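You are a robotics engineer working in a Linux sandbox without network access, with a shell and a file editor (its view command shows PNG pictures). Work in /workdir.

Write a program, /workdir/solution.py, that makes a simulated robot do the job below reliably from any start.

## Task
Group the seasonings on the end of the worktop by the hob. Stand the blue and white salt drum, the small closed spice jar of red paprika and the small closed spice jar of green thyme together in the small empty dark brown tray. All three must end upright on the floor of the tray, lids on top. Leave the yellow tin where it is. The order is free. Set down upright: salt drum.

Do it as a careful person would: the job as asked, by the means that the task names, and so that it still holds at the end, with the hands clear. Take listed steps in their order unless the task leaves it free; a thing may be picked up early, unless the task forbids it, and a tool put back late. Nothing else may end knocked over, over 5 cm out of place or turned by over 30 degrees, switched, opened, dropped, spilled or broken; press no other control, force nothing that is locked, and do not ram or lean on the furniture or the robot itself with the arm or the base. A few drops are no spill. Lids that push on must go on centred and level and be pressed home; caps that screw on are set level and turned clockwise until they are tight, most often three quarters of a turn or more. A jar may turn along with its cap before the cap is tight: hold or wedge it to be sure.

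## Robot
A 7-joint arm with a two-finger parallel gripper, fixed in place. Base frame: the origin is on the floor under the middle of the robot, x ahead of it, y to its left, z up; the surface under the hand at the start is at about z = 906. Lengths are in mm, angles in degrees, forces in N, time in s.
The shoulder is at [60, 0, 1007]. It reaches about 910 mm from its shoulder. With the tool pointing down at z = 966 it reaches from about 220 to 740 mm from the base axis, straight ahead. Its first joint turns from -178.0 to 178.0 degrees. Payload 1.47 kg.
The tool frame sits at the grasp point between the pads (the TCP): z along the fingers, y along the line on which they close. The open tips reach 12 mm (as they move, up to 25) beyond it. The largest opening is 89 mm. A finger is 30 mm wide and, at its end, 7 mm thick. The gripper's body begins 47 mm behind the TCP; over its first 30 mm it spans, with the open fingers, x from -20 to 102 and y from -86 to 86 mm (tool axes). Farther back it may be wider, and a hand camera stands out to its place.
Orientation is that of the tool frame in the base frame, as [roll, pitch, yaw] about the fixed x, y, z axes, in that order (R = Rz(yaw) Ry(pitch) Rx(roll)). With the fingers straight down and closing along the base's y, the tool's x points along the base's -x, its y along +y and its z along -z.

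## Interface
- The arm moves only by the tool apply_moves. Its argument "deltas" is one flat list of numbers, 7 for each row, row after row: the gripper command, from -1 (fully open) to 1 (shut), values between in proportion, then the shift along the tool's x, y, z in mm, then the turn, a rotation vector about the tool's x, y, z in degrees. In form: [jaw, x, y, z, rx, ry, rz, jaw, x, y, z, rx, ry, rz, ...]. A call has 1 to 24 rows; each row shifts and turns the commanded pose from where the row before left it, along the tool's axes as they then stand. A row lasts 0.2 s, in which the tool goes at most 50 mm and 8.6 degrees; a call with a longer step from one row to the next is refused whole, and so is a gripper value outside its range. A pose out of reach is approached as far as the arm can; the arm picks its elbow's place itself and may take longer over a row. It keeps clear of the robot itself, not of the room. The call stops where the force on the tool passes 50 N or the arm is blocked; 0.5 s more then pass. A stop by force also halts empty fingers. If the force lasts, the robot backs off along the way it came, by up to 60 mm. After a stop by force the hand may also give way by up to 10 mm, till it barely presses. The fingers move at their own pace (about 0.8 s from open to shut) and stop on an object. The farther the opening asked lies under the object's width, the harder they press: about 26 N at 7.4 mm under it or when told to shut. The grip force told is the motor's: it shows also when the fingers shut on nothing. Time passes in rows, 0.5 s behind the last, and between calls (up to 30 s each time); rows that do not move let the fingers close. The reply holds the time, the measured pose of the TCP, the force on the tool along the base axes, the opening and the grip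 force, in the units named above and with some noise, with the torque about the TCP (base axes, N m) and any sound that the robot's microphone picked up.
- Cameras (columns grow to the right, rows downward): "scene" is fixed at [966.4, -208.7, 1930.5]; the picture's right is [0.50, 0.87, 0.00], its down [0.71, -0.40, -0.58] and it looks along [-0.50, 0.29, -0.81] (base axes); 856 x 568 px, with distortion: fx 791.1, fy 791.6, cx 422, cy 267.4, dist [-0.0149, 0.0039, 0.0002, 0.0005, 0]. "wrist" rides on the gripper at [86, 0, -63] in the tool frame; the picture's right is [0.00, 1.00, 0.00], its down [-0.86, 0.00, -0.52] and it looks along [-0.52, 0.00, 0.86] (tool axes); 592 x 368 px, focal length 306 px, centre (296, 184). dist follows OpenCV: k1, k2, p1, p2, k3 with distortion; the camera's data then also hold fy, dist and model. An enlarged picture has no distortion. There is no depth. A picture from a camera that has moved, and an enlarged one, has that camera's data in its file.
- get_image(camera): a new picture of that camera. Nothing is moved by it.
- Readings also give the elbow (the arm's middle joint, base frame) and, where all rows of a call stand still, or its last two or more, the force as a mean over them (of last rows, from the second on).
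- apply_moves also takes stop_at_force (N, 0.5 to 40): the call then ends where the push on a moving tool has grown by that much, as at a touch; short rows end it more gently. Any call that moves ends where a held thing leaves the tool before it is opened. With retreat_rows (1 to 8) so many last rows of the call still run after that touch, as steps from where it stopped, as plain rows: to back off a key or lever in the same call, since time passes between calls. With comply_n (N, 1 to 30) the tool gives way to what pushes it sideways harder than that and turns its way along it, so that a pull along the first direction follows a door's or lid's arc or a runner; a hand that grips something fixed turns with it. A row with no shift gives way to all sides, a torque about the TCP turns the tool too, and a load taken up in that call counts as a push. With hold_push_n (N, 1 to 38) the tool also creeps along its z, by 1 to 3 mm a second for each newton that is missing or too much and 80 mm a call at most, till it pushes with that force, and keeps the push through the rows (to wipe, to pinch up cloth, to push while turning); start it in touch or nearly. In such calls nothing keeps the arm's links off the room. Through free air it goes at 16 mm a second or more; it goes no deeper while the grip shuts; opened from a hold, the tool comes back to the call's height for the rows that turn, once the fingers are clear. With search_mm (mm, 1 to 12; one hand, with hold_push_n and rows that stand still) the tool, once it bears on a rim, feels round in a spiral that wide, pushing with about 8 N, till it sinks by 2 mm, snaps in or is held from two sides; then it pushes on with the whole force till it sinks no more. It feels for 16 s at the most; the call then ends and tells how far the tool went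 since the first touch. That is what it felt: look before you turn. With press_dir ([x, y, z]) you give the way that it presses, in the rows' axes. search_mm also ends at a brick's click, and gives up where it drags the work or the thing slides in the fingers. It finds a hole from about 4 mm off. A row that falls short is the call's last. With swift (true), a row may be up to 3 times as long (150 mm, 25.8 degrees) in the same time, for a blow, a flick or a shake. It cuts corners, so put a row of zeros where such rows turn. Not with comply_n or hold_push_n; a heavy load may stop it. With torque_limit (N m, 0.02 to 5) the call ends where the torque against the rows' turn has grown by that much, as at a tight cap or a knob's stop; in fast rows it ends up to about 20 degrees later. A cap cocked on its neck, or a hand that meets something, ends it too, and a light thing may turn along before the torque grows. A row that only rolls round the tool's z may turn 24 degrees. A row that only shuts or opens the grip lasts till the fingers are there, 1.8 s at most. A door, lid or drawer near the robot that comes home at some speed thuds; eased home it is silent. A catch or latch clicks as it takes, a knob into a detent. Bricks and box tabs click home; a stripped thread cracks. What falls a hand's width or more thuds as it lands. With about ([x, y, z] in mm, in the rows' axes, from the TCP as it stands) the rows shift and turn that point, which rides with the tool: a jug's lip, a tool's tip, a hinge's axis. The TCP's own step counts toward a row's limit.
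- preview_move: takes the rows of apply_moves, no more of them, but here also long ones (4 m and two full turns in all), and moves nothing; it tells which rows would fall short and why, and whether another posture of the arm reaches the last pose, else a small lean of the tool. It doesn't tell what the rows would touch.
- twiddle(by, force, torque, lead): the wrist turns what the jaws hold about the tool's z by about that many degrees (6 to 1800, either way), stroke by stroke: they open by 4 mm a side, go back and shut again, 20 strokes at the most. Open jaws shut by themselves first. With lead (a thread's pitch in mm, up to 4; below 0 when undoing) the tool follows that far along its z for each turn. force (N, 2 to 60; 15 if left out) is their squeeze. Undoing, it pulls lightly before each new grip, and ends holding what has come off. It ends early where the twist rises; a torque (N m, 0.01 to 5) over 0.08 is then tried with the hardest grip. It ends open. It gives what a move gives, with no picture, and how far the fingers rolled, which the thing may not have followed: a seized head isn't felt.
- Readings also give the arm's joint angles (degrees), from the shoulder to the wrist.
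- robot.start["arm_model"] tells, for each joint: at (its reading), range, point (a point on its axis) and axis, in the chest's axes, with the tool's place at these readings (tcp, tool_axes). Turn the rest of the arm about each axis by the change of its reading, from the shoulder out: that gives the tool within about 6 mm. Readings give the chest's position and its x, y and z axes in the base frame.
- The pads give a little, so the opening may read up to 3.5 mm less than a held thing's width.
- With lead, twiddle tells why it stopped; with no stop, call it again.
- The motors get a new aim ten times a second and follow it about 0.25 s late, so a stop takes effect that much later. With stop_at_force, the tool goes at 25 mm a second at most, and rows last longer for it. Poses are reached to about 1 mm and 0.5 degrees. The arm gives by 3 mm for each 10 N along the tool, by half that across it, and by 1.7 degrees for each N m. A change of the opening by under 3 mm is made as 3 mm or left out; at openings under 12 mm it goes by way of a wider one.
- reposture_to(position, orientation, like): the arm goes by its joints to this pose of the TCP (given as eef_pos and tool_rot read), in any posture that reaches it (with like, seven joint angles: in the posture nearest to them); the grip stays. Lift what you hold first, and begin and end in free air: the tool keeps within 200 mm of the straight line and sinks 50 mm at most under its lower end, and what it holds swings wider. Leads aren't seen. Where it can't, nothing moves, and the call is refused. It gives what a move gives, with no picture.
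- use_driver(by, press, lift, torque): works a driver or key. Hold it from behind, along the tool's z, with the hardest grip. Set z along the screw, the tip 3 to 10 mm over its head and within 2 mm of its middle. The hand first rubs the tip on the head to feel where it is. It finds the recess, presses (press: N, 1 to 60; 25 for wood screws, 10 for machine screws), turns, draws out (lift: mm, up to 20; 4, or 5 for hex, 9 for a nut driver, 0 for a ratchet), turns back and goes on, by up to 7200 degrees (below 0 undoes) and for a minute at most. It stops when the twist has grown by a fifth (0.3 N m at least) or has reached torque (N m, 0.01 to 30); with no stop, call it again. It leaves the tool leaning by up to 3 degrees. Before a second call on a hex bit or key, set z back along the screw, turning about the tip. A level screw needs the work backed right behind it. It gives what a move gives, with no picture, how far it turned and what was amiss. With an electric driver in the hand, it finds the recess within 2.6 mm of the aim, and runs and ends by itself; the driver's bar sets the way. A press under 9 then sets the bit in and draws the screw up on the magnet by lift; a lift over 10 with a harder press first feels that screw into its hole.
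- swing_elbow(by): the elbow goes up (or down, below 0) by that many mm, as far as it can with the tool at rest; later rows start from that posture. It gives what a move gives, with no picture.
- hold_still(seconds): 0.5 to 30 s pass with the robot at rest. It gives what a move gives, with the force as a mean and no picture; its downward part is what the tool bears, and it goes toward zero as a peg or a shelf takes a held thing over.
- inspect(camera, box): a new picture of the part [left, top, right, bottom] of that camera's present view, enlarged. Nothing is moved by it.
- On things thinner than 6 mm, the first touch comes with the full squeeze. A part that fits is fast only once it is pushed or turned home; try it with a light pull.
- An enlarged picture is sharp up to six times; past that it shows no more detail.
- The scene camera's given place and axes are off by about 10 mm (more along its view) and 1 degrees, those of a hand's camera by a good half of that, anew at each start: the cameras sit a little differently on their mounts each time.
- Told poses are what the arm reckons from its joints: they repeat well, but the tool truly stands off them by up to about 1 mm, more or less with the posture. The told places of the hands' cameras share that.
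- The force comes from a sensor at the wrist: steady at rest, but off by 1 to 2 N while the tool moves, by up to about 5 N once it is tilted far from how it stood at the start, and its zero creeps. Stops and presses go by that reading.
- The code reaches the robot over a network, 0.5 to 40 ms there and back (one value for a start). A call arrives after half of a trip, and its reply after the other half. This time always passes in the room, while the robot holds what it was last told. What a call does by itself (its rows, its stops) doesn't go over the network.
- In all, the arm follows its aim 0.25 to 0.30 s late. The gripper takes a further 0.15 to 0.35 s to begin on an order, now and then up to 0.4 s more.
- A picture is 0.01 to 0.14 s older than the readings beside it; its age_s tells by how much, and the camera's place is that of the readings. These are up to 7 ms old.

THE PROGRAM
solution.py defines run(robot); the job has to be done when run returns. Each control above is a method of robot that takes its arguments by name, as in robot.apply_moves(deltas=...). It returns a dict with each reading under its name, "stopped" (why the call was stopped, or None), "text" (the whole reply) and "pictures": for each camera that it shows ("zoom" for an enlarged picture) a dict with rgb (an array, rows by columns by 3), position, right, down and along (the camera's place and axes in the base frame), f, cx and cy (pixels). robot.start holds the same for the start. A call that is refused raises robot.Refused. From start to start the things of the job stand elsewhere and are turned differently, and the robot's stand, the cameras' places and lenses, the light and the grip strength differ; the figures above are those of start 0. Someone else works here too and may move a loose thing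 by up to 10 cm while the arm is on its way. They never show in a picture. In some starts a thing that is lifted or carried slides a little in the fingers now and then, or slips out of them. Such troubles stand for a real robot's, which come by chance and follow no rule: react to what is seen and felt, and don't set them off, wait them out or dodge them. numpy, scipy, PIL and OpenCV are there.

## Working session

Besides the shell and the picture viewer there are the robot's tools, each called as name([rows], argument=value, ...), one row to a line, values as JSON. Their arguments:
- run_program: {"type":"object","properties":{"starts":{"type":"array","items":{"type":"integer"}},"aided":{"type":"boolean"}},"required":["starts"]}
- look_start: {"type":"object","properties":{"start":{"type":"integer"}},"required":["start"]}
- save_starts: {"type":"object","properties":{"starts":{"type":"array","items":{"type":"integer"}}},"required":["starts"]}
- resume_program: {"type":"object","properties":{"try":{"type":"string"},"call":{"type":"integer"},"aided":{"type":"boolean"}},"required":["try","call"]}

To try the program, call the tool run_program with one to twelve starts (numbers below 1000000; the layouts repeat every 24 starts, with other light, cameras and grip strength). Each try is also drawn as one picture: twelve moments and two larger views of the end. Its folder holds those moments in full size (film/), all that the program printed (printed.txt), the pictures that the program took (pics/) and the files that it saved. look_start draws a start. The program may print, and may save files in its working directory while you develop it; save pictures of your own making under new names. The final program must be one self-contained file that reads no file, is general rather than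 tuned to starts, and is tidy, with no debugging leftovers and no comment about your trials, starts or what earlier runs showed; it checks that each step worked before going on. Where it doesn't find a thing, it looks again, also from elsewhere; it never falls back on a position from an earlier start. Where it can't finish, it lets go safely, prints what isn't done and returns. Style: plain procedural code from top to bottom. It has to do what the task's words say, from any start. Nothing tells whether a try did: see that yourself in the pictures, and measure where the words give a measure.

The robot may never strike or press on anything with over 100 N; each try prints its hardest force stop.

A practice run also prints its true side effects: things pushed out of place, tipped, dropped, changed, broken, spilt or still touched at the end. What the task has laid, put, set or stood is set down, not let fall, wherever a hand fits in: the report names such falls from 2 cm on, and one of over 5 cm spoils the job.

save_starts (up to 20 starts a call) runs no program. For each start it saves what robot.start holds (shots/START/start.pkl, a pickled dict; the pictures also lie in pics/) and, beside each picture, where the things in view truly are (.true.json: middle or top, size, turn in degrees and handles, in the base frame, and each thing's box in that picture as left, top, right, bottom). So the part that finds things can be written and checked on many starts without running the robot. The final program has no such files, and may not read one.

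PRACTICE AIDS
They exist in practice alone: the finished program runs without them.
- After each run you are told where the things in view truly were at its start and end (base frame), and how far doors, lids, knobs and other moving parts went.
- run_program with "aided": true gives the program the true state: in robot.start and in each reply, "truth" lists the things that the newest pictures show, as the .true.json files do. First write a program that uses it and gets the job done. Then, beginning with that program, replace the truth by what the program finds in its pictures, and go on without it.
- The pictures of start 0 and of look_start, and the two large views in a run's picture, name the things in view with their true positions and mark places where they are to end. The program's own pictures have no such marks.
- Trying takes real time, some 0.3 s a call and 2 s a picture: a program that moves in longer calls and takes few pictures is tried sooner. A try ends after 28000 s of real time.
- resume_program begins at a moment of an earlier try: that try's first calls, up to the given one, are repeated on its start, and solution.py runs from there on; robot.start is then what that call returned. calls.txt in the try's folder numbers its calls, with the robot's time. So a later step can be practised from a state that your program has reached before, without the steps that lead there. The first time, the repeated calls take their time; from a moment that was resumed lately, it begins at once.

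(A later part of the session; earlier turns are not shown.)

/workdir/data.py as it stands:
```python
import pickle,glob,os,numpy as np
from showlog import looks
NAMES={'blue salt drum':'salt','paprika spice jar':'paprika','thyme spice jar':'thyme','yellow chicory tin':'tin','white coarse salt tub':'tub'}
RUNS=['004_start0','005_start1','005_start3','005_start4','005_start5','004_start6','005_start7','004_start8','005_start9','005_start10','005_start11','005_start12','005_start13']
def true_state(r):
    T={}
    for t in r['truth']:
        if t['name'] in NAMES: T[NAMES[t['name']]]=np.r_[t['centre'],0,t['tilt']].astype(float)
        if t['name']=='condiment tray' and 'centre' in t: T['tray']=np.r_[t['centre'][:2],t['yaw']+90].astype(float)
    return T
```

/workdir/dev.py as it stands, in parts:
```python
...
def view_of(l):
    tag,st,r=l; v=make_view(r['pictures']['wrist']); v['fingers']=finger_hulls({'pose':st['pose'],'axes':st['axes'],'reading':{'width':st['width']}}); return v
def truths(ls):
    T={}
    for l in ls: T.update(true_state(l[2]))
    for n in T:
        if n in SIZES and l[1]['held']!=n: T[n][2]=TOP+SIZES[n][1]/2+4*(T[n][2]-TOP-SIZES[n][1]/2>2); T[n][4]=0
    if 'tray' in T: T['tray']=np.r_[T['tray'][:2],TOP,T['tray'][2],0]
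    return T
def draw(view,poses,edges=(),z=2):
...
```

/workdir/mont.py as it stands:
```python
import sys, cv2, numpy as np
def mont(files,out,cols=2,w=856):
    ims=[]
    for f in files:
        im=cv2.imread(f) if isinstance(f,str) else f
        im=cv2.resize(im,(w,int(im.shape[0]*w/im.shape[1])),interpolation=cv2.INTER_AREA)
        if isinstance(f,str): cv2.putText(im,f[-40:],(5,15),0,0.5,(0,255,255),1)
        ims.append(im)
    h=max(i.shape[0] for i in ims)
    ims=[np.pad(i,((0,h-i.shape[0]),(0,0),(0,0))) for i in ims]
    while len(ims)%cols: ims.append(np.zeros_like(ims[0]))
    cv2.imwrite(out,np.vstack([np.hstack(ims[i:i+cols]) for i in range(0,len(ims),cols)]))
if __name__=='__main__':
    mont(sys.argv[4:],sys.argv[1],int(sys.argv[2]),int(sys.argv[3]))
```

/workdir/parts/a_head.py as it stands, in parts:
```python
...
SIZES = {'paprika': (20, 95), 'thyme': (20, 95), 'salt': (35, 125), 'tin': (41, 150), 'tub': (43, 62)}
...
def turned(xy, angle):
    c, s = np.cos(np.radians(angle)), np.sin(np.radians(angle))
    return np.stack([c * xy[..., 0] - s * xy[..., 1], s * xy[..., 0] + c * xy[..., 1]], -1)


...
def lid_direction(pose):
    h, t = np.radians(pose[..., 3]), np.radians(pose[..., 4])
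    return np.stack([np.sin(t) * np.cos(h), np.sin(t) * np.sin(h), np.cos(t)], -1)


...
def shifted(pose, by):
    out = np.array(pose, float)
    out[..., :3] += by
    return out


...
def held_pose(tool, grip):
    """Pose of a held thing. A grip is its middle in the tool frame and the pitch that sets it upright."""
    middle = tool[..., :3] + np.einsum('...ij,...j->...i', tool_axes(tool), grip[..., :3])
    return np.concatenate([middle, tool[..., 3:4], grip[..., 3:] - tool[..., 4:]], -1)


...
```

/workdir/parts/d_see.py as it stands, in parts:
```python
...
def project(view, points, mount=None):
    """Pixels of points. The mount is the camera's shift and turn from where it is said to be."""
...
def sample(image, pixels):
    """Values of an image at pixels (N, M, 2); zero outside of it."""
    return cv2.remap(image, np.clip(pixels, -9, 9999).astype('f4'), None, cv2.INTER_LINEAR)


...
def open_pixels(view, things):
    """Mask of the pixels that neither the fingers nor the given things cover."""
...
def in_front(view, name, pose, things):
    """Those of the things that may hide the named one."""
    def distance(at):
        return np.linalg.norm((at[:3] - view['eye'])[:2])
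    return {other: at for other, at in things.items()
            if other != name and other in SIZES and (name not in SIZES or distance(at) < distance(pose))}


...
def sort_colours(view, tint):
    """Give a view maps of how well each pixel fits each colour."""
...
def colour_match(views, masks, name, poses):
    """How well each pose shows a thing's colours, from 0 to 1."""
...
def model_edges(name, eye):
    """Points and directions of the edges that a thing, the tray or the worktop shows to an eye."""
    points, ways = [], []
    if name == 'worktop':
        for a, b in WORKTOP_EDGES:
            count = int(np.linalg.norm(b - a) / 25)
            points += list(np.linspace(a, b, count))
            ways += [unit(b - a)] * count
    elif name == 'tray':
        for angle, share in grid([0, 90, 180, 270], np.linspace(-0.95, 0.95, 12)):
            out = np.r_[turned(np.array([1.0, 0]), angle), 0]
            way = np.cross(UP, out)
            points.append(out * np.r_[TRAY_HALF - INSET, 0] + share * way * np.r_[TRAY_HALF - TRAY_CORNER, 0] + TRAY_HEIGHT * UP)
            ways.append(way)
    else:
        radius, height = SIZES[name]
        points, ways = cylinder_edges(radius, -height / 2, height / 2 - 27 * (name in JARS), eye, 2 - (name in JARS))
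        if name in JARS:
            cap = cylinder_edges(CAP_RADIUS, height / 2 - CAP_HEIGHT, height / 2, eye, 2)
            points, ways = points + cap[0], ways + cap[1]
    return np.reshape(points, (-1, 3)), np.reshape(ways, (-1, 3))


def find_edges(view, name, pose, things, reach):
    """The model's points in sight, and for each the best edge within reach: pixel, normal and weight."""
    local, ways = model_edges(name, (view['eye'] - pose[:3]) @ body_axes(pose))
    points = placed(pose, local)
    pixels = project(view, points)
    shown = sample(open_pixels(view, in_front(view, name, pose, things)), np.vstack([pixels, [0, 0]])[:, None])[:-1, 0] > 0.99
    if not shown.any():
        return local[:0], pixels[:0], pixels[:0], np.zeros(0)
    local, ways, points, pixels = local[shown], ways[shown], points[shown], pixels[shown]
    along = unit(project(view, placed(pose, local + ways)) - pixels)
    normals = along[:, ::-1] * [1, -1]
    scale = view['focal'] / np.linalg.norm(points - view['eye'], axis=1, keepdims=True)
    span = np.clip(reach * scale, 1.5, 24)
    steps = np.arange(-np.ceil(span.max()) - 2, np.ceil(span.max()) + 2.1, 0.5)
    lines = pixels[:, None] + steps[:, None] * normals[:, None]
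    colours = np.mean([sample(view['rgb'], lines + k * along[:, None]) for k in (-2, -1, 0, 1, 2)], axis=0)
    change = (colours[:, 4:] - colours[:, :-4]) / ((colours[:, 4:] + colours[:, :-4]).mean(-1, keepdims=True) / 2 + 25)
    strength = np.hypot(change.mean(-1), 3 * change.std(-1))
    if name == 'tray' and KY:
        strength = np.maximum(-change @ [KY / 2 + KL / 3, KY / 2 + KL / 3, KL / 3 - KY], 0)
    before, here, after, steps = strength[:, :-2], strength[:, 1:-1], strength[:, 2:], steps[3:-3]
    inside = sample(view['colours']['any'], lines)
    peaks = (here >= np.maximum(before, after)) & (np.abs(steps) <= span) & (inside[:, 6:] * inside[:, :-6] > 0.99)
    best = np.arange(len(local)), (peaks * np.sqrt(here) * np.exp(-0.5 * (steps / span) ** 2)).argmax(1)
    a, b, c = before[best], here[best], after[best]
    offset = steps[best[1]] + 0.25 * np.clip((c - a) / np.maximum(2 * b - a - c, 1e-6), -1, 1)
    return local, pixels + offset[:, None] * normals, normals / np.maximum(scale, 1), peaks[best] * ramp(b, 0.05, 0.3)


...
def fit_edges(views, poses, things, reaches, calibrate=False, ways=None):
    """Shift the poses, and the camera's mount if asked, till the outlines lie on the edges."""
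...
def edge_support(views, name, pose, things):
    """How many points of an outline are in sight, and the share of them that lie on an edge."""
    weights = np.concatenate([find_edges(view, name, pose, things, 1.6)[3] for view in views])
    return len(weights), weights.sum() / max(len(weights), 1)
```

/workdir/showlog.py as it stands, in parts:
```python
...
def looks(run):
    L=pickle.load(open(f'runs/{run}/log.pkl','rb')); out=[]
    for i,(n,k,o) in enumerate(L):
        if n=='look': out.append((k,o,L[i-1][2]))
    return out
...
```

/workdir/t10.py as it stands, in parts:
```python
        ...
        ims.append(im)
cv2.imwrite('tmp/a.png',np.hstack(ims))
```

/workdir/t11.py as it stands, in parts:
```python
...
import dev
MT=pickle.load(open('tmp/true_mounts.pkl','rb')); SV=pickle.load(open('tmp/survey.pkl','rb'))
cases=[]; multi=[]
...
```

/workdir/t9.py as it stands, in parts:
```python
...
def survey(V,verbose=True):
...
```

```bash
cd /workdir && python3 - <<'E'
s=open('parts/d_see.py').read()
s=s.replace("""    if name == 'tray' and KY:
        strength = np.maximum(-change @ [KY / 2 + KL / 3, KY / 2 + KL / 3, KL / 3 - KY], 0)
""","").replace("TRAY_HALF - INSET","TRAY_HALF - 1.8")
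open('parts/d_see.py','w').write(s)
E
cat > t12.py <<'E'
from dev import *
SV=pickle.load(open('tmp/survey.pkl','rb')); rng=np.random.default_rng(0); R={}
for run in RUNS:
    LL=looks(run)
    for i,l in enumerate(LL):
        tag=l[0].split()
        if tag[0] not in('hover','around','left','over'): continue
        T=truths([l]); v=view_of(l); v['mount']=SV[run][0]; sort_colours(v,SV[run][1])
        if l[1]['held'] in T: T[l[1]['held']]=true_state(l[2])[l[1]['held']]
        for n in T:
            if n==l[1]['held']: continue
            key=(tag[0],'target' if n==tag[1] else 'tray' if n=='tray' else 'other')
            for d in (2,rng.uniform(6,20),rng.uniform(20,70)):
                p=T[n].copy(); p[:2]+=turned(np.array([d,0]),rng.uniform(0,360))
                q=fit_edges([v],{n:p},T,(7,4,2.5))[n]; c,s=edge_support([v],n,q,T)
                m=colour_match([v],[open_pixels(v,in_front(v,n,q,T))],n,q[None])[0]
                R.setdefault(key,[]).append((d,np.linalg.norm((q-T[n])[:2]),c,s,m,run,i,n))
pickle.dump(R,open('tmp/track.pkl','wb'))
for k,r in sorted(R.items()):
    a=np.array([x[:5] for x in r]); ok=(a[:,0]==2)&(a[:,2]>=20); bad=(a[:,1]>6)&(a[:,2]>=20)
    print(k,(a[:,0]==2).sum(),ok.sum(),'err',np.percentile(a[ok,1],[50,90,100]).round(1),'sup',np.percentile(a[ok,3],[0,5,50]).round(2),'col',np.percentile(a[ok,4],[0,5,50]).round(2),'| bad',bad.sum(),np.percentile(a[bad,3],[50,95,100]).round(2),np.percentile(a[bad,4],[50,95,100]).round(2))
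E
python3 t12.py
```

```text
('around', 'other') 138 3 err [3.4 4.6 4.9] sup [0.32 0.36 0.75] col [0.37 0.38 0.44] | bad 8 [0.24 0.37 0.4 ] [0.29 0.43 0.43]
('around', 'target') 38 38 err [1.5 2.5 3.3] sup [0.48 0.59 0.87] col [0.27 0.35 0.52] | bad 52 [0.2  0.58 0.63] [0.33 0.59 0.69]Traceback (most recent call last):
  File "/workdir/t12.py", line 21, in <module>
    print(k,(a[:,0]==2).sum(),ok.sum(),'err',np.percentile(a[ok,1],[50,90,100]).round(1),'sup',np.percentile(a[ok,3],[0,5,50]).round(2),'col',np.percentile(a[ok,4],[0,5,50]).round(2),'| bad',bad.sum(),np.percentile(a[bad,3],[50,95,100]).round(2),np.percentile(a[bad,4],[50,95,100]).round(2))
                                             ~~~~~~~~~~~~~^^^^^^^^^^^^^^^^^^^^^
    return _quantile_unchecked(
        a, q, axis, out, overwrite_input, method, keepdims, weights)
    return _ureduce(a,
                    func=_quantile_ureduce_func,
    ...<5 lines>...
                    overwrite_input=overwrite_input,
                    method=method)
    r = func(a, **kwargs)
    result = _quantile(arr,
                       quantiles=q,
    ...<2 lines>...
                       out=out,
                       weights=wgt)
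    slices_having_nans = np.isnan(arr[-1, ...])
                                  ~~~^^^^^^^^^
IndexError: index -1 is out of bounds for axis 0 with size 0
```

```bash
cd /workdir && python3 - <<'E'
from dev import *
for run in ('005_start3','005_start4'):
    L=pickle.load(open(f'runs/{run}/log.pkl','rb')); last=None
    for n,k,o in L:
        if n=='look': continue
        if 'eef_pos' in o: last=o
        T=true_state(o) if 'truth' in o else {}
        if last['t']>85 and last['t']<115: print(run,n,last['t'],last['eef_pos'],T.get('salt',np.zeros(2))[:2])
E
```

```text
005_start3 apply_moves 86.7 [520.3, 262.2, 996.3] [747. 140.]
005_start3 get_image 86.7 [520.3, 262.2, 996.3] [747. 140.]
005_start3 apply_moves 88.3 [520.9, 262.9, 970.7] [747. 140.]
005_start3 apply_moves 91.0 [520.5, 262.7, 959.1] [747. 140.]
005_start3 get_image 91.0 [520.5, 262.7, 959.1] [747. 140.]
005_start3 apply_moves 92.2 [520.5, 262.7, 959.1] [747. 140.]
005_start3 apply_moves 94.4 [523.8, 244.8, 1041.3] [747. 140.]
005_start3 get_image 94.4 [523.8, 244.8, 1041.3] [747. 140.]
005_start3 apply_moves 97.8 [523.7, 244.9, 1041.2] [747. 140.]
005_start3 apply_moves 102.2 [717.7, 130.0, 1073.7] [703. 107.]
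005_start3 swing_elbow 103.3 [717.6, 130.3, 1073.9] [703. 107.]
005_start3 apply_moves 104.4 [717.4, 128.6, 1073.6] [703. 107.]
005_start3 get_image 104.4 [717.4, 128.6, 1073.6] [703. 107.]
005_start3 apply_moves 107.2 [717.4, 128.6, 1073.6] [703. 107.]
005_start3 apply_moves 108.8 [686.4, 101.4, 1077.0] [703. 107.]
005_start3 get_image 108.8 [686.4, 101.4, 1077.0] [703. 107.]
005_start3 apply_moves 113.2 [702.9, 106.2, 994.6] [703. 107.]
005_start3 get_image 113.2 [702.9, 106.2, 994.6] [703. 107.]
005_start3 apply_moves 114.6 [702.9, 106.1, 994.7] [703. 107.]
005_start4 apply_moves 85.6 [638.1, -79.6, 954.7] [ 543. -271.]
005_start4 apply_moves 87.6 [638.2, -80.5, 997.2] [ 543. -271.]
005_start4 get_image 87.6 [638.2, -80.5, 997.2] [ 543. -271.]
005_start4 apply_moves 90.1 [529.4, -94.5, 997.6] [ 543. -271.]
005_start4 apply_moves 91.8 [470.3, -125.4, 996.4] [ 543. -271.]
005_start4 get_image 91.8 [470.3, -125.4, 996.4] [ 543. -271.]
005_start4 apply_moves 93.4 [471.4, -125.0, 970.5] [ 543. -271.]
005_start4 apply_moves 95.8 [470.5, -125.2, 959.5] [ 543. -271.]
005_start4 get_image 95.8 [470.5, -125.2, 959.5] [ 543. -271.]
005_start4 apply_moves 97.2 [470.6, -125.2, 959.5] [ 543. -271.]
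005_start4 apply_moves 99.3 [473.2, -142.8, 1042.6] [ 543. -271.]
005_start4 get_image 99.3 [473.2, -142.8, 1042.6] [ 543. -271.]
005_start4 apply_moves 104.6 [473.3, -142.7, 1042.5] [ 543. -271.]
005_start4 apply_moves 106.6 [529.2, -260.0, 1068.5] [ 502. -300.]
005_start4 apply_moves 111.4 [543.2, -270.7, 1069.6] [ 502. -300.]
005_start4 get_image 111.4 [543.2, -270.7, 1069.6] [ 502. -300.]
```

```bash
cd /workdir && cat > t12b.py <<'E'
import pickle,numpy as np
R=pickle.load(open('tmp/track.pkl','rb'))
def pc(x,q,n): return np.percentile(x,q).round(n) if len(x) else None
for k,r in sorted(R.items()):
    a=np.array([x[:5] for x in r]); ok=(a[:,0]==2)&(a[:,2]>=20); bad=(a[:,1]>6)&(a[:,2]>=20)
    print(k,(a[:,0]==2).sum(),ok.sum(),'err',pc(a[ok,1],[50,90,100],1),'sup',pc(a[ok,3],[0,5,50],2),'col',pc(a[ok,4],[0,5,50],2),'| bad',bad.sum(),pc(a[bad,3],[50,95,100],2),pc(a[bad,4],[50,95,100],2))
for k,r in sorted(R.items()):
    for x in r:
        if x[2]>=20 and ((x[0]==2 and (x[3]<.55 or x[1]>4.5)) or (x[1]>6 and x[3]>.55)): print(k,np.round(x[:5],2),x[5:])
E
python3 t12b.py
```

```text
('around', 'other') 138 3 err [3.4 4.6 4.9] sup [0.32 0.36 0.75] col [0.37 0.38 0.44] | bad 8 [0.24 0.37 0.4 ] [0.29 0.43 0.43]
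('around', 'target') 38 38 err [1.5 2.5 3.3] sup [0.48 0.59 0.87] col [0.27 0.35 0.52] | bad 52 [0.2  0.58 0.63] [0.33 0.59 0.69]
('around', 'tray') 38 0 err None sup None col None | bad 2 [0.09 0.15 0.16] [0.6  0.64 0.65]
('hover', 'other') 144 43 err [1.7 3.  4.4] sup [0.59 0.8  0.97] col [0.34 0.36 0.54] | bad 62 [0.14 0.5  0.72] [0.35 0.63 0.7 ]
('hover', 'target') 40 40 err [1.4 2.2 2.8] sup [0.62 0.64 0.89] col [0.42 0.51 0.62] | bad 61 [0.18 0.4  0.5 ] [0.32 0.55 0.82]
('hover', 'tray') 40 11 err [1.7 3.  3.1] sup [0.84 0.86 0.98] col [0.65 0.67 0.76] | bad 20 [0.26 0.67 0.8 ] [0.64 0.79 0.82]
('left', 'other') 132 47 err [1.6 3.2 4. ] sup [0.46 0.57 0.95] col [0.32 0.37 0.57] | bad 64 [0.21 0.59 0.75] [0.34 0.64 0.76]
('left', 'target') 37 37 err [1.4 2.  2.5] sup [0.79 0.87 0.96] col [0.5  0.54 0.66] | bad 61 [0.22 0.48 0.53] [0.39 0.6  0.64]
('left', 'tray') 37 32 err [1.7 2.8 3.4] sup [0.76 0.84 0.98] col [0.74 0.76 0.83] | bad 52 [0.33 0.68 0.85] [0.62 0.8  0.82]
('over', 'other') 135 23 err [1.5 2.8 3.7] sup [0.56 0.7  0.96] col [0.43 0.52 0.61] | bad 34 [0.26 0.44 0.7 ] [0.34 0.58 0.7 ]
('over', 'tray') 37 32 err [2.  2.7 4.7] sup [0.8  0.83 0.96] col [0.68 0.71 0.81] | bad 45 [0.39 0.77 0.85] [0.66 0.79 0.84]
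('around', 'other') [ 2.    4.93 22.    0.32  0.44] ('005_start10', 17, 'paprika')
('around', 'target') [ 2.    3.35 39.    0.48  0.46] ('004_start0', 11, 'thyme')
('around', 'target') [17.95 10.38 33.    0.63  0.49] ('005_start3', 19, 'salt')
('around', 'target') [13.09 10.83 40.    0.62  0.44] ('005_start11', 5, 'paprika')
('around', 'target') [12.34 18.13 28.    0.63  0.46] ('005_start13', 23, 'salt')
('hover', 'other') [11.92  9.06 27.    0.61  0.55] ('005_start13', 4, 'salt')
('hover', 'other') [16.09 16.06 29.    0.72  0.31] ('005_start13', 16, 'salt')
('hover', 'tray') [13.   11.26 23.    0.66  0.68] ('004_start6', 10, 'tray')
('hover', 'tray') [32.46 33.59 25.    0.58  0.78] ('004_start6', 10, 'tray')
('hover', 'tray') [18.3  13.88 20.    0.62  0.79] ('004_start8', 10, 'tray')
('hover', 'tray') [ 7.16  6.62 24.    0.8   0.76] ('005_start9', 4, 'tray')
('left', 'other') [ 2.    2.54 37.    0.54  0.67] ('004_start0', 15, 'salt')
('left', 'other') [ 2.    2.25 26.    0.49  0.74] ('005_start4', 9, 'thyme')
('left', 'other') [22.52 19.82 48.    0.6   0.39] ('005_start4', 15, 'paprika')
('left', 'other') [20.15 29.83 33.    0.59  0.56] ('005_start5', 16, 'salt')
('left', 'other') [14.94  9.41 30.    0.57  0.47] ('005_start7', 15, 'paprika')
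('left', 'other') [12.42 19.1  21.    0.75  0.4 ] ('005_start7', 21, 'tin')
('left', 'other') [13.88  6.39 30.    0.61  0.51] ('005_start9', 21, 'thyme')
('left', 'other') [ 2.    1.52 22.    0.46  0.32] ('005_start11', 15, 'paprika')
('left', 'tray') [24.14 22.21 32.    0.6   0.7 ] ('005_start1', 9, 'tray')
('left', 'tray') [10.76 11.56 32.    0.55  0.67] ('005_start1', 15, 'tray')
('left', 'tray') [18.82 19.27 26.    0.68  0.79] ('004_start6', 9, 'tray')
('left', 'tray') [13.9  16.51 22.    0.69  0.8 ] ('005_start11', 9, 'tray')
('left', 'tray') [ 8.88  8.56 24.    0.82  0.82] ('005_start12', 10, 'tray')
('left', 'tray') [13.3  18.33 25.    0.56  0.71] ('005_start13', 9, 'tray')
('left', 'tray') [14.13  9.88 34.    0.85  0.74] ('005_start13', 21, 'tray')
('over', 'other') [54.52 43.55 21.    0.7   0.53] ('005_start7', 7, 'salt')
('over', 'tray') [29.93 29.68 20.    0.56  0.79] ('004_start0', 7, 'tray')
('over', 'tray') [18.53 19.13 28.    0.66  0.65] ('005_start1', 13, 'tray')
('over', 'tray') [42.93 42.41 20.    0.63  0.67] ('005_start4', 20, 'tray')
('over', 'tray') [19.3  19.08 23.    0.85  0.77] ('004_start6', 7, 'tray')
('over', 'tray') [14.01 15.69 26.    0.79  0.79] ('004_start8', 7, 'tray')
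('over', 'tray') [11.47  9.12 29.    0.71  0.76] ('005_start9', 7, 'tray')
('over', 'tray') [16.44 20.47 35.    0.59  0.75] ('005_start10', 7, 'tray')
('over', 'tray') [ 2.    4.65 27.    0.87  0.81] ('005_start11', 20, 'tray')
('over', 'tray') [14.92  8.04 26.    0.61  0.79] ('005_start11', 20, 'tray')
('over', 'tray') [10.91 10.72 25.    0.82  0.84] ('005_start12', 8, 'tray')
('over', 'tray') [15.29  8.04 29.    0.71  0.71] ('005_start13', 7, 'tray')
```

```bash
cd /workdir && cat > t13.py <<'E'
from dev import *
SV=pickle.load(open('tmp/survey.pkl','rb')); rng=np.random.default_rng(0); R=[]
def measure(v,n,pose,T):
    poses=shifted(np.tile(pose,(20,1)),-np.arange(-4,56,3)[:,None]*lid_direction(pose))
    col=colour_match([v],[open_pixels(v,in_front(v,n,pose,T))],n,poses)
    sup=np.array([edge_support([v],n,p,T) for p in poses])
    score=sup[:,0]*(sup[:,1]-0.4)+30*col-0.03*np.arange(-4,56,3)
    p=poses[score.argmax()]
    ways=np.array([[*turned(np.array([1.5,0]),p[3]),0,0,0],[*turned(np.array([0,1.]),p[3]),0,0,0],[0,0,6,0,0],[0,0,0,0,1.5]])
    q=fit_edges([v],{n:p},T,(3,2),ways={n:ways})[n]
    return p,q,edge_support([v],n,q,T),score
ims=[]
for run in RUNS:
    LL=looks(run)
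    for i,l in enumerate(LL):
        tag=l[0].split(); st=l[1]
        if tag[0]=='around':
            T=truths([l]); grip=np.r_[st['axes'].T@(T[tag[1]][:3]+[*rng.normal(0,1,2),0]-st['pose'][:3]),st['pose'][4]]; grip[1]=0
        if tag[0] not in('lifted','over','down'): continue
        n=tag[1]; T=truths([l]); v=view_of(l); v['mount']=SV[run][0]; sort_colours(v,SV[run][1]); tr=true_state(l[2])[n]; del T[n]
        pose=held_pose(st['pose'],grip); p,q,(c,s),score=measure(v,n,pose,T)
        R.append((tag[0],run,i,n,pose[2]-tr[2],p[2]-tr[2],q[2]-tr[2],np.linalg.norm((q-tr)[:2]),q[4],tr[4],c,s,st['width']))
        if abs(q[2]-tr[2])>4: print(*R[-1][:4],np.round(R[-1][4:],1)); ims.append(draw(v,{n:q},z=1))
for t in('lifted','over','down'):
    a=np.array([r[4:] for r in R if r[0]==t]); print(t,len(a),'z',np.percentile(a[:,2],[0,10,50,90,100]).round(1),'xy',np.percentile(a[:,3],[50,90,100]).round(1),'tilt',np.percentile(a[:,4],[0,10,50,90,100]).round(1),'cnt',np.percentile(a[:,6],[0,10,50]),'sup',np.percentile(a[:,7],[0,10,50]).round(2))
mont(ims[:16],'tmp/a.png',4,480)
E
python3 t13.py
```

```text
lifted 004_start0 12 thyme [28.8 17.8 16.5  1.4  0.3  2.  28.   0.4 35.5]
down 004_start0 14 thyme [28.9 17.9 16.   0.8 -1.1  2.  28.   0.6 35.5]
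lifted 004_start0 18 salt [-0.2  3.8 -6.   2.   0.8  0.  28.   0.7 68. ]
down 004_start0 20 salt [ 0.5  4.5 -4.3  1.7  0.6  0.  28.   0.9 67.7]
over 005_start1 13 thyme [ 0.1  4.1  4.6  0.4 -0.5  0.  23.   0.6 40. ]
lifted 005_start1 18 salt [ 5.   6.  -4.2  2.5 -0.2  0.  25.   1.  67.9]
lifted 005_start1 19 salt [ 4.4 -0.6 -4.9  2.4 -0.2  0.  25.   1.  67.9]
lifted 005_start3 20 salt [-0.4  0.6 -8.8  4.3 -0.4  0.  28.   0.9 68. ]
over 005_start3 21 salt [ 0.3  4.3 -7.2  3.6 -0.4  1.  28.   1.  68. ]
down 005_start3 22 salt [ 0.7  1.7 -6.6  3.2  0.3  0.  28.   1.  68. ]
down 005_start4 14 thyme [ 0.3  4.3  4.3  1.9 -0.3  0.   0.   0.  39.6]
lifted 005_start4 19 salt [ 1.3  2.3 -4.4  3.8 -0.5  0.  26.   1.  70.8]
lifted 005_start5 19 salt [ 1.8 -0.2 -4.1  2.7 -0.8  1.  26.   1.  69.2]
over 005_start5 20 salt [ 1.5 -0.5 -5.   2.6 -0.4  0.  21.   1.  69.2]
down 005_start5 21 salt [  1.6 -21.4 -21.4   2.7  -0.1   0.    7.    1.   69.2]
lifted 005_start7 18 salt [-0.6 -2.6 -4.2  1.5 -0.   0.  25.   1.  68.1]
down 005_start7 20 salt [ -0.5 -26.5 -27.2   0.9   0.1   0.   13.    0.8  68.1]
lifted 004_start8 18 salt [-0.2 -5.2 -7.3  0.8 -0.4  0.  27.   0.9 68.4]
over 004_start8 19 salt [  0.7 -10.3  -5.    0.8   0.5   0.   28.    0.9  68.4]
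down 004_start8 20 salt [ 0.9 -1.1 -4.4  2.2 -0.2  0.  28.   0.8 68.4]
lifted 005_start9 18 salt [  0.8 -13.2  -7.8   0.1   0.    0.   29.    1.   67.5]
over 005_start9 19 salt [  3.2 -34.8  -9.    1.6  -2.6   4.   29.    0.9  67.1]
down 005_start9 20 salt [  3.1 -28.9 -28.4   1.5  -0.8   3.   26.    0.8  67.1]
down 005_start10 14 thyme [  0.3   4.3  10.6   2.  -10.8   0.   15.    0.7  39.9]
down 005_start11 14 thyme [ 0.   4.   4.7  0.8 -0.1  0.  17.   0.6 39.9]
lifted 005_start11 18 salt [ 1.6  5.6 -6.5  3.2  0.5  0.  25.   0.9 69.2]
lifted 005_start11 19 salt [ 2.6  3.6 -5.3  3.8  0.5  0.  25.   0.9 69.2]
over 005_start11 20 salt [ 1.9 -0.1 -4.1  2.2  0.3  0.  25.   0.9 69.2]
down 005_start11 21 salt [ 1.8 -0.2 -7.3  2.1  1.3  0.  26.   0.8 69.2]
lifted 005_start12 13 salt [ 4.1  2.1 -4.9  3.  -0.3  0.  25.   1.  67.5]
lifted 005_start12 14 salt [ 3.6 -1.4 -5.4  2.6 -0.2  0.  25.   1.  67.5]
lifted 005_start13 25 salt [ 2.4  6.4 -5.3  4.1 -0.6  0.  25.   1.  69.2]
down 005_start13 27 salt [  7.  -10.   -9.9   1.6   1.2   0.   10.    1.   67.7]
lifted 46 z [-8.8 -5.7 -0.4  2.7 16.5] xy [1.5 3.8 4.5] tilt [-1.8 -0.6  0.2  1.1  1.8] cnt [17. 24. 26.] sup [0.37 0.61 0.92]
over 37 z [-9.  -4.5  0.4  2.4  4.6] xy [1.6 2.4 3.6] tilt [-4.7 -0.7  0.   1.2  2.4] cnt [ 7. 16. 25.] sup [0.64 0.9  0.99]
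down 37 z [-28.4  -8.3  -0.5   3.5  16. ] xy [1.7 2.5 3.7] tilt [-10.8  -0.9   0.2   1.1   1.5] cnt [ 0.   5.6 26. ] sup [0.   0.7  0.98]
```

View /workdir/tmp/a.png

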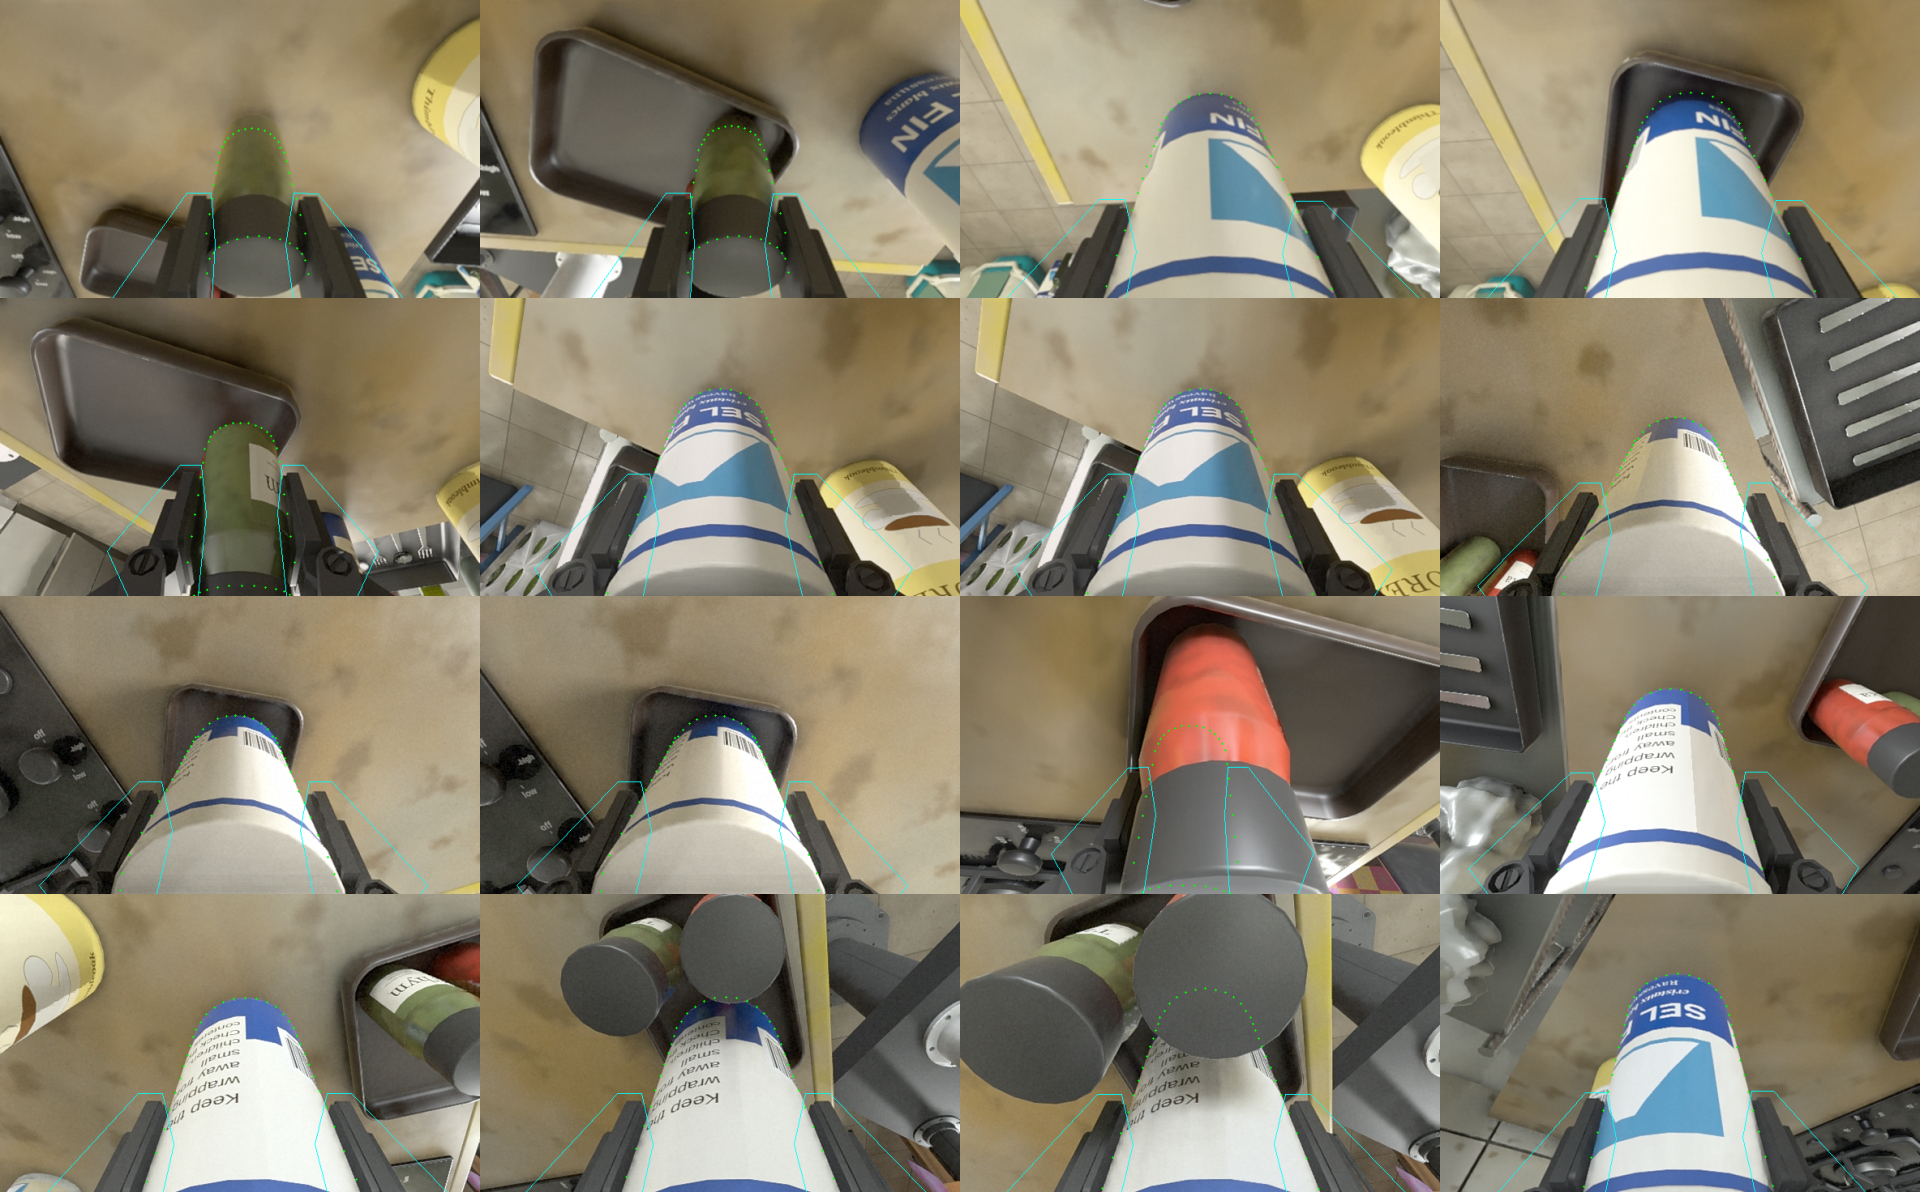

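```bash
cd /workdir && cat > t14.py <<'E'
from dev import *
MT=pickle.load(open('tmp/true_mounts.pkl','rb')); SV=pickle.load(open('tmp/survey.pkl','rb'))
P={'salt':[],'jar':[]}
for run in RUNS:
    for l in looks(run):
        tag=l[0].split()
        if tag[0] not in('around','lifted','over'): continue
        n=tag[1]; v=view_of(l); v['mount']=MT[run]; sort_colours(v,SV[run][1]); p=true_state(l[2])[n]; p[4]=0
        if tag[0]=='around': p[2]=900+SIZES[n][1]/2
        r=34.5 if n=='salt' else 17.6; z=np.arange(0,135,.5); a=l[1]['pose'][3]+np.arange(-20,21,5)
        pts=np.concatenate([np.broadcast_to(p[:2]+turned(np.array([r,0]),a),(len(z),len(a),2)),np.broadcast_to((p[2]-SIZES[n][1]/2+z)[:,None,None],(len(z),len(a),1))],-1)
        px=project(v,pts); c=sample(v['rgb'],px).mean(1); k=sample(v['colours']['blue' if n=='salt' else 'grey'],px).mean(1)
        P['salt' if n=='salt' else 'jar'].append((c,k,sample(v['colours']['any'],px).mean(1)))
ims=[]
for k,L in P.items():
    for im in (np.array([x[0] for x in L])[...,::-1]*1.3,np.repeat(np.array([x[1] for x in L])[...,None]*255,3,2)):
        im=cv2.resize(np.clip(im,0,255).astype('u1'),(810,450),interpolation=0)
        for z in range(0,135,10): cv2.putText(im,f'|{z}',(z*6-2,12),0,.4,(0,255,0),1)
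        ims.append(im)
    a=np.array([x[1] for x in L]).sum(0)/np.maximum(np.array([x[2] for x in L]).sum(0),1e-3); print(k,[(z/2,round(float(a[z]),2)) for z in (range(196,240,2) if k=='salt' else range(130,180,2))])
mont(ims,'tmp/a.png',2,810)
E
python3 t14.py
```

```text
salt [(98.0, 0.28), (99.0, 0.28), (100.0, 0.28), (101.0, 0.28), (102.0, 0.28), (103.0, 0.17), (104.0, 0.02), (105.0, 0.02), (106.0, 0.02), (107.0, 0.02), (108.0, 0.01), (109.0, 0.02), (110.0, 0.02), (111.0, 0.01), (112.0, 0.02), (113.0, 0.12), (114.0, 0.58), (115.0, 0.78), (116.0, 0.83), (117.0, 0.74), (118.0, 0.38), (119.0, 0.19)]
jar [(65.0, 0.0), (66.0, 0.0), (67.0, 0.0), (68.0, 0.0), (69.0, 0.0), (70.0, 0.0), (71.0, 0.0), (72.0, 0.0), (73.0, 0.0), (74.0, 0.0), (75.0, 0.01), (76.0, 0.06), (77.0, 0.29), (78.0, 0.5), (79.0, 0.59), (80.0, 0.61), (81.0, 0.62), (82.0, 0.64), (83.0, 0.64), (84.0, 0.63), (85.0, 0.62), (86.0, 0.64), (87.0, 0.65), (88.0, 0.64), (89.0, 0.63)]
```

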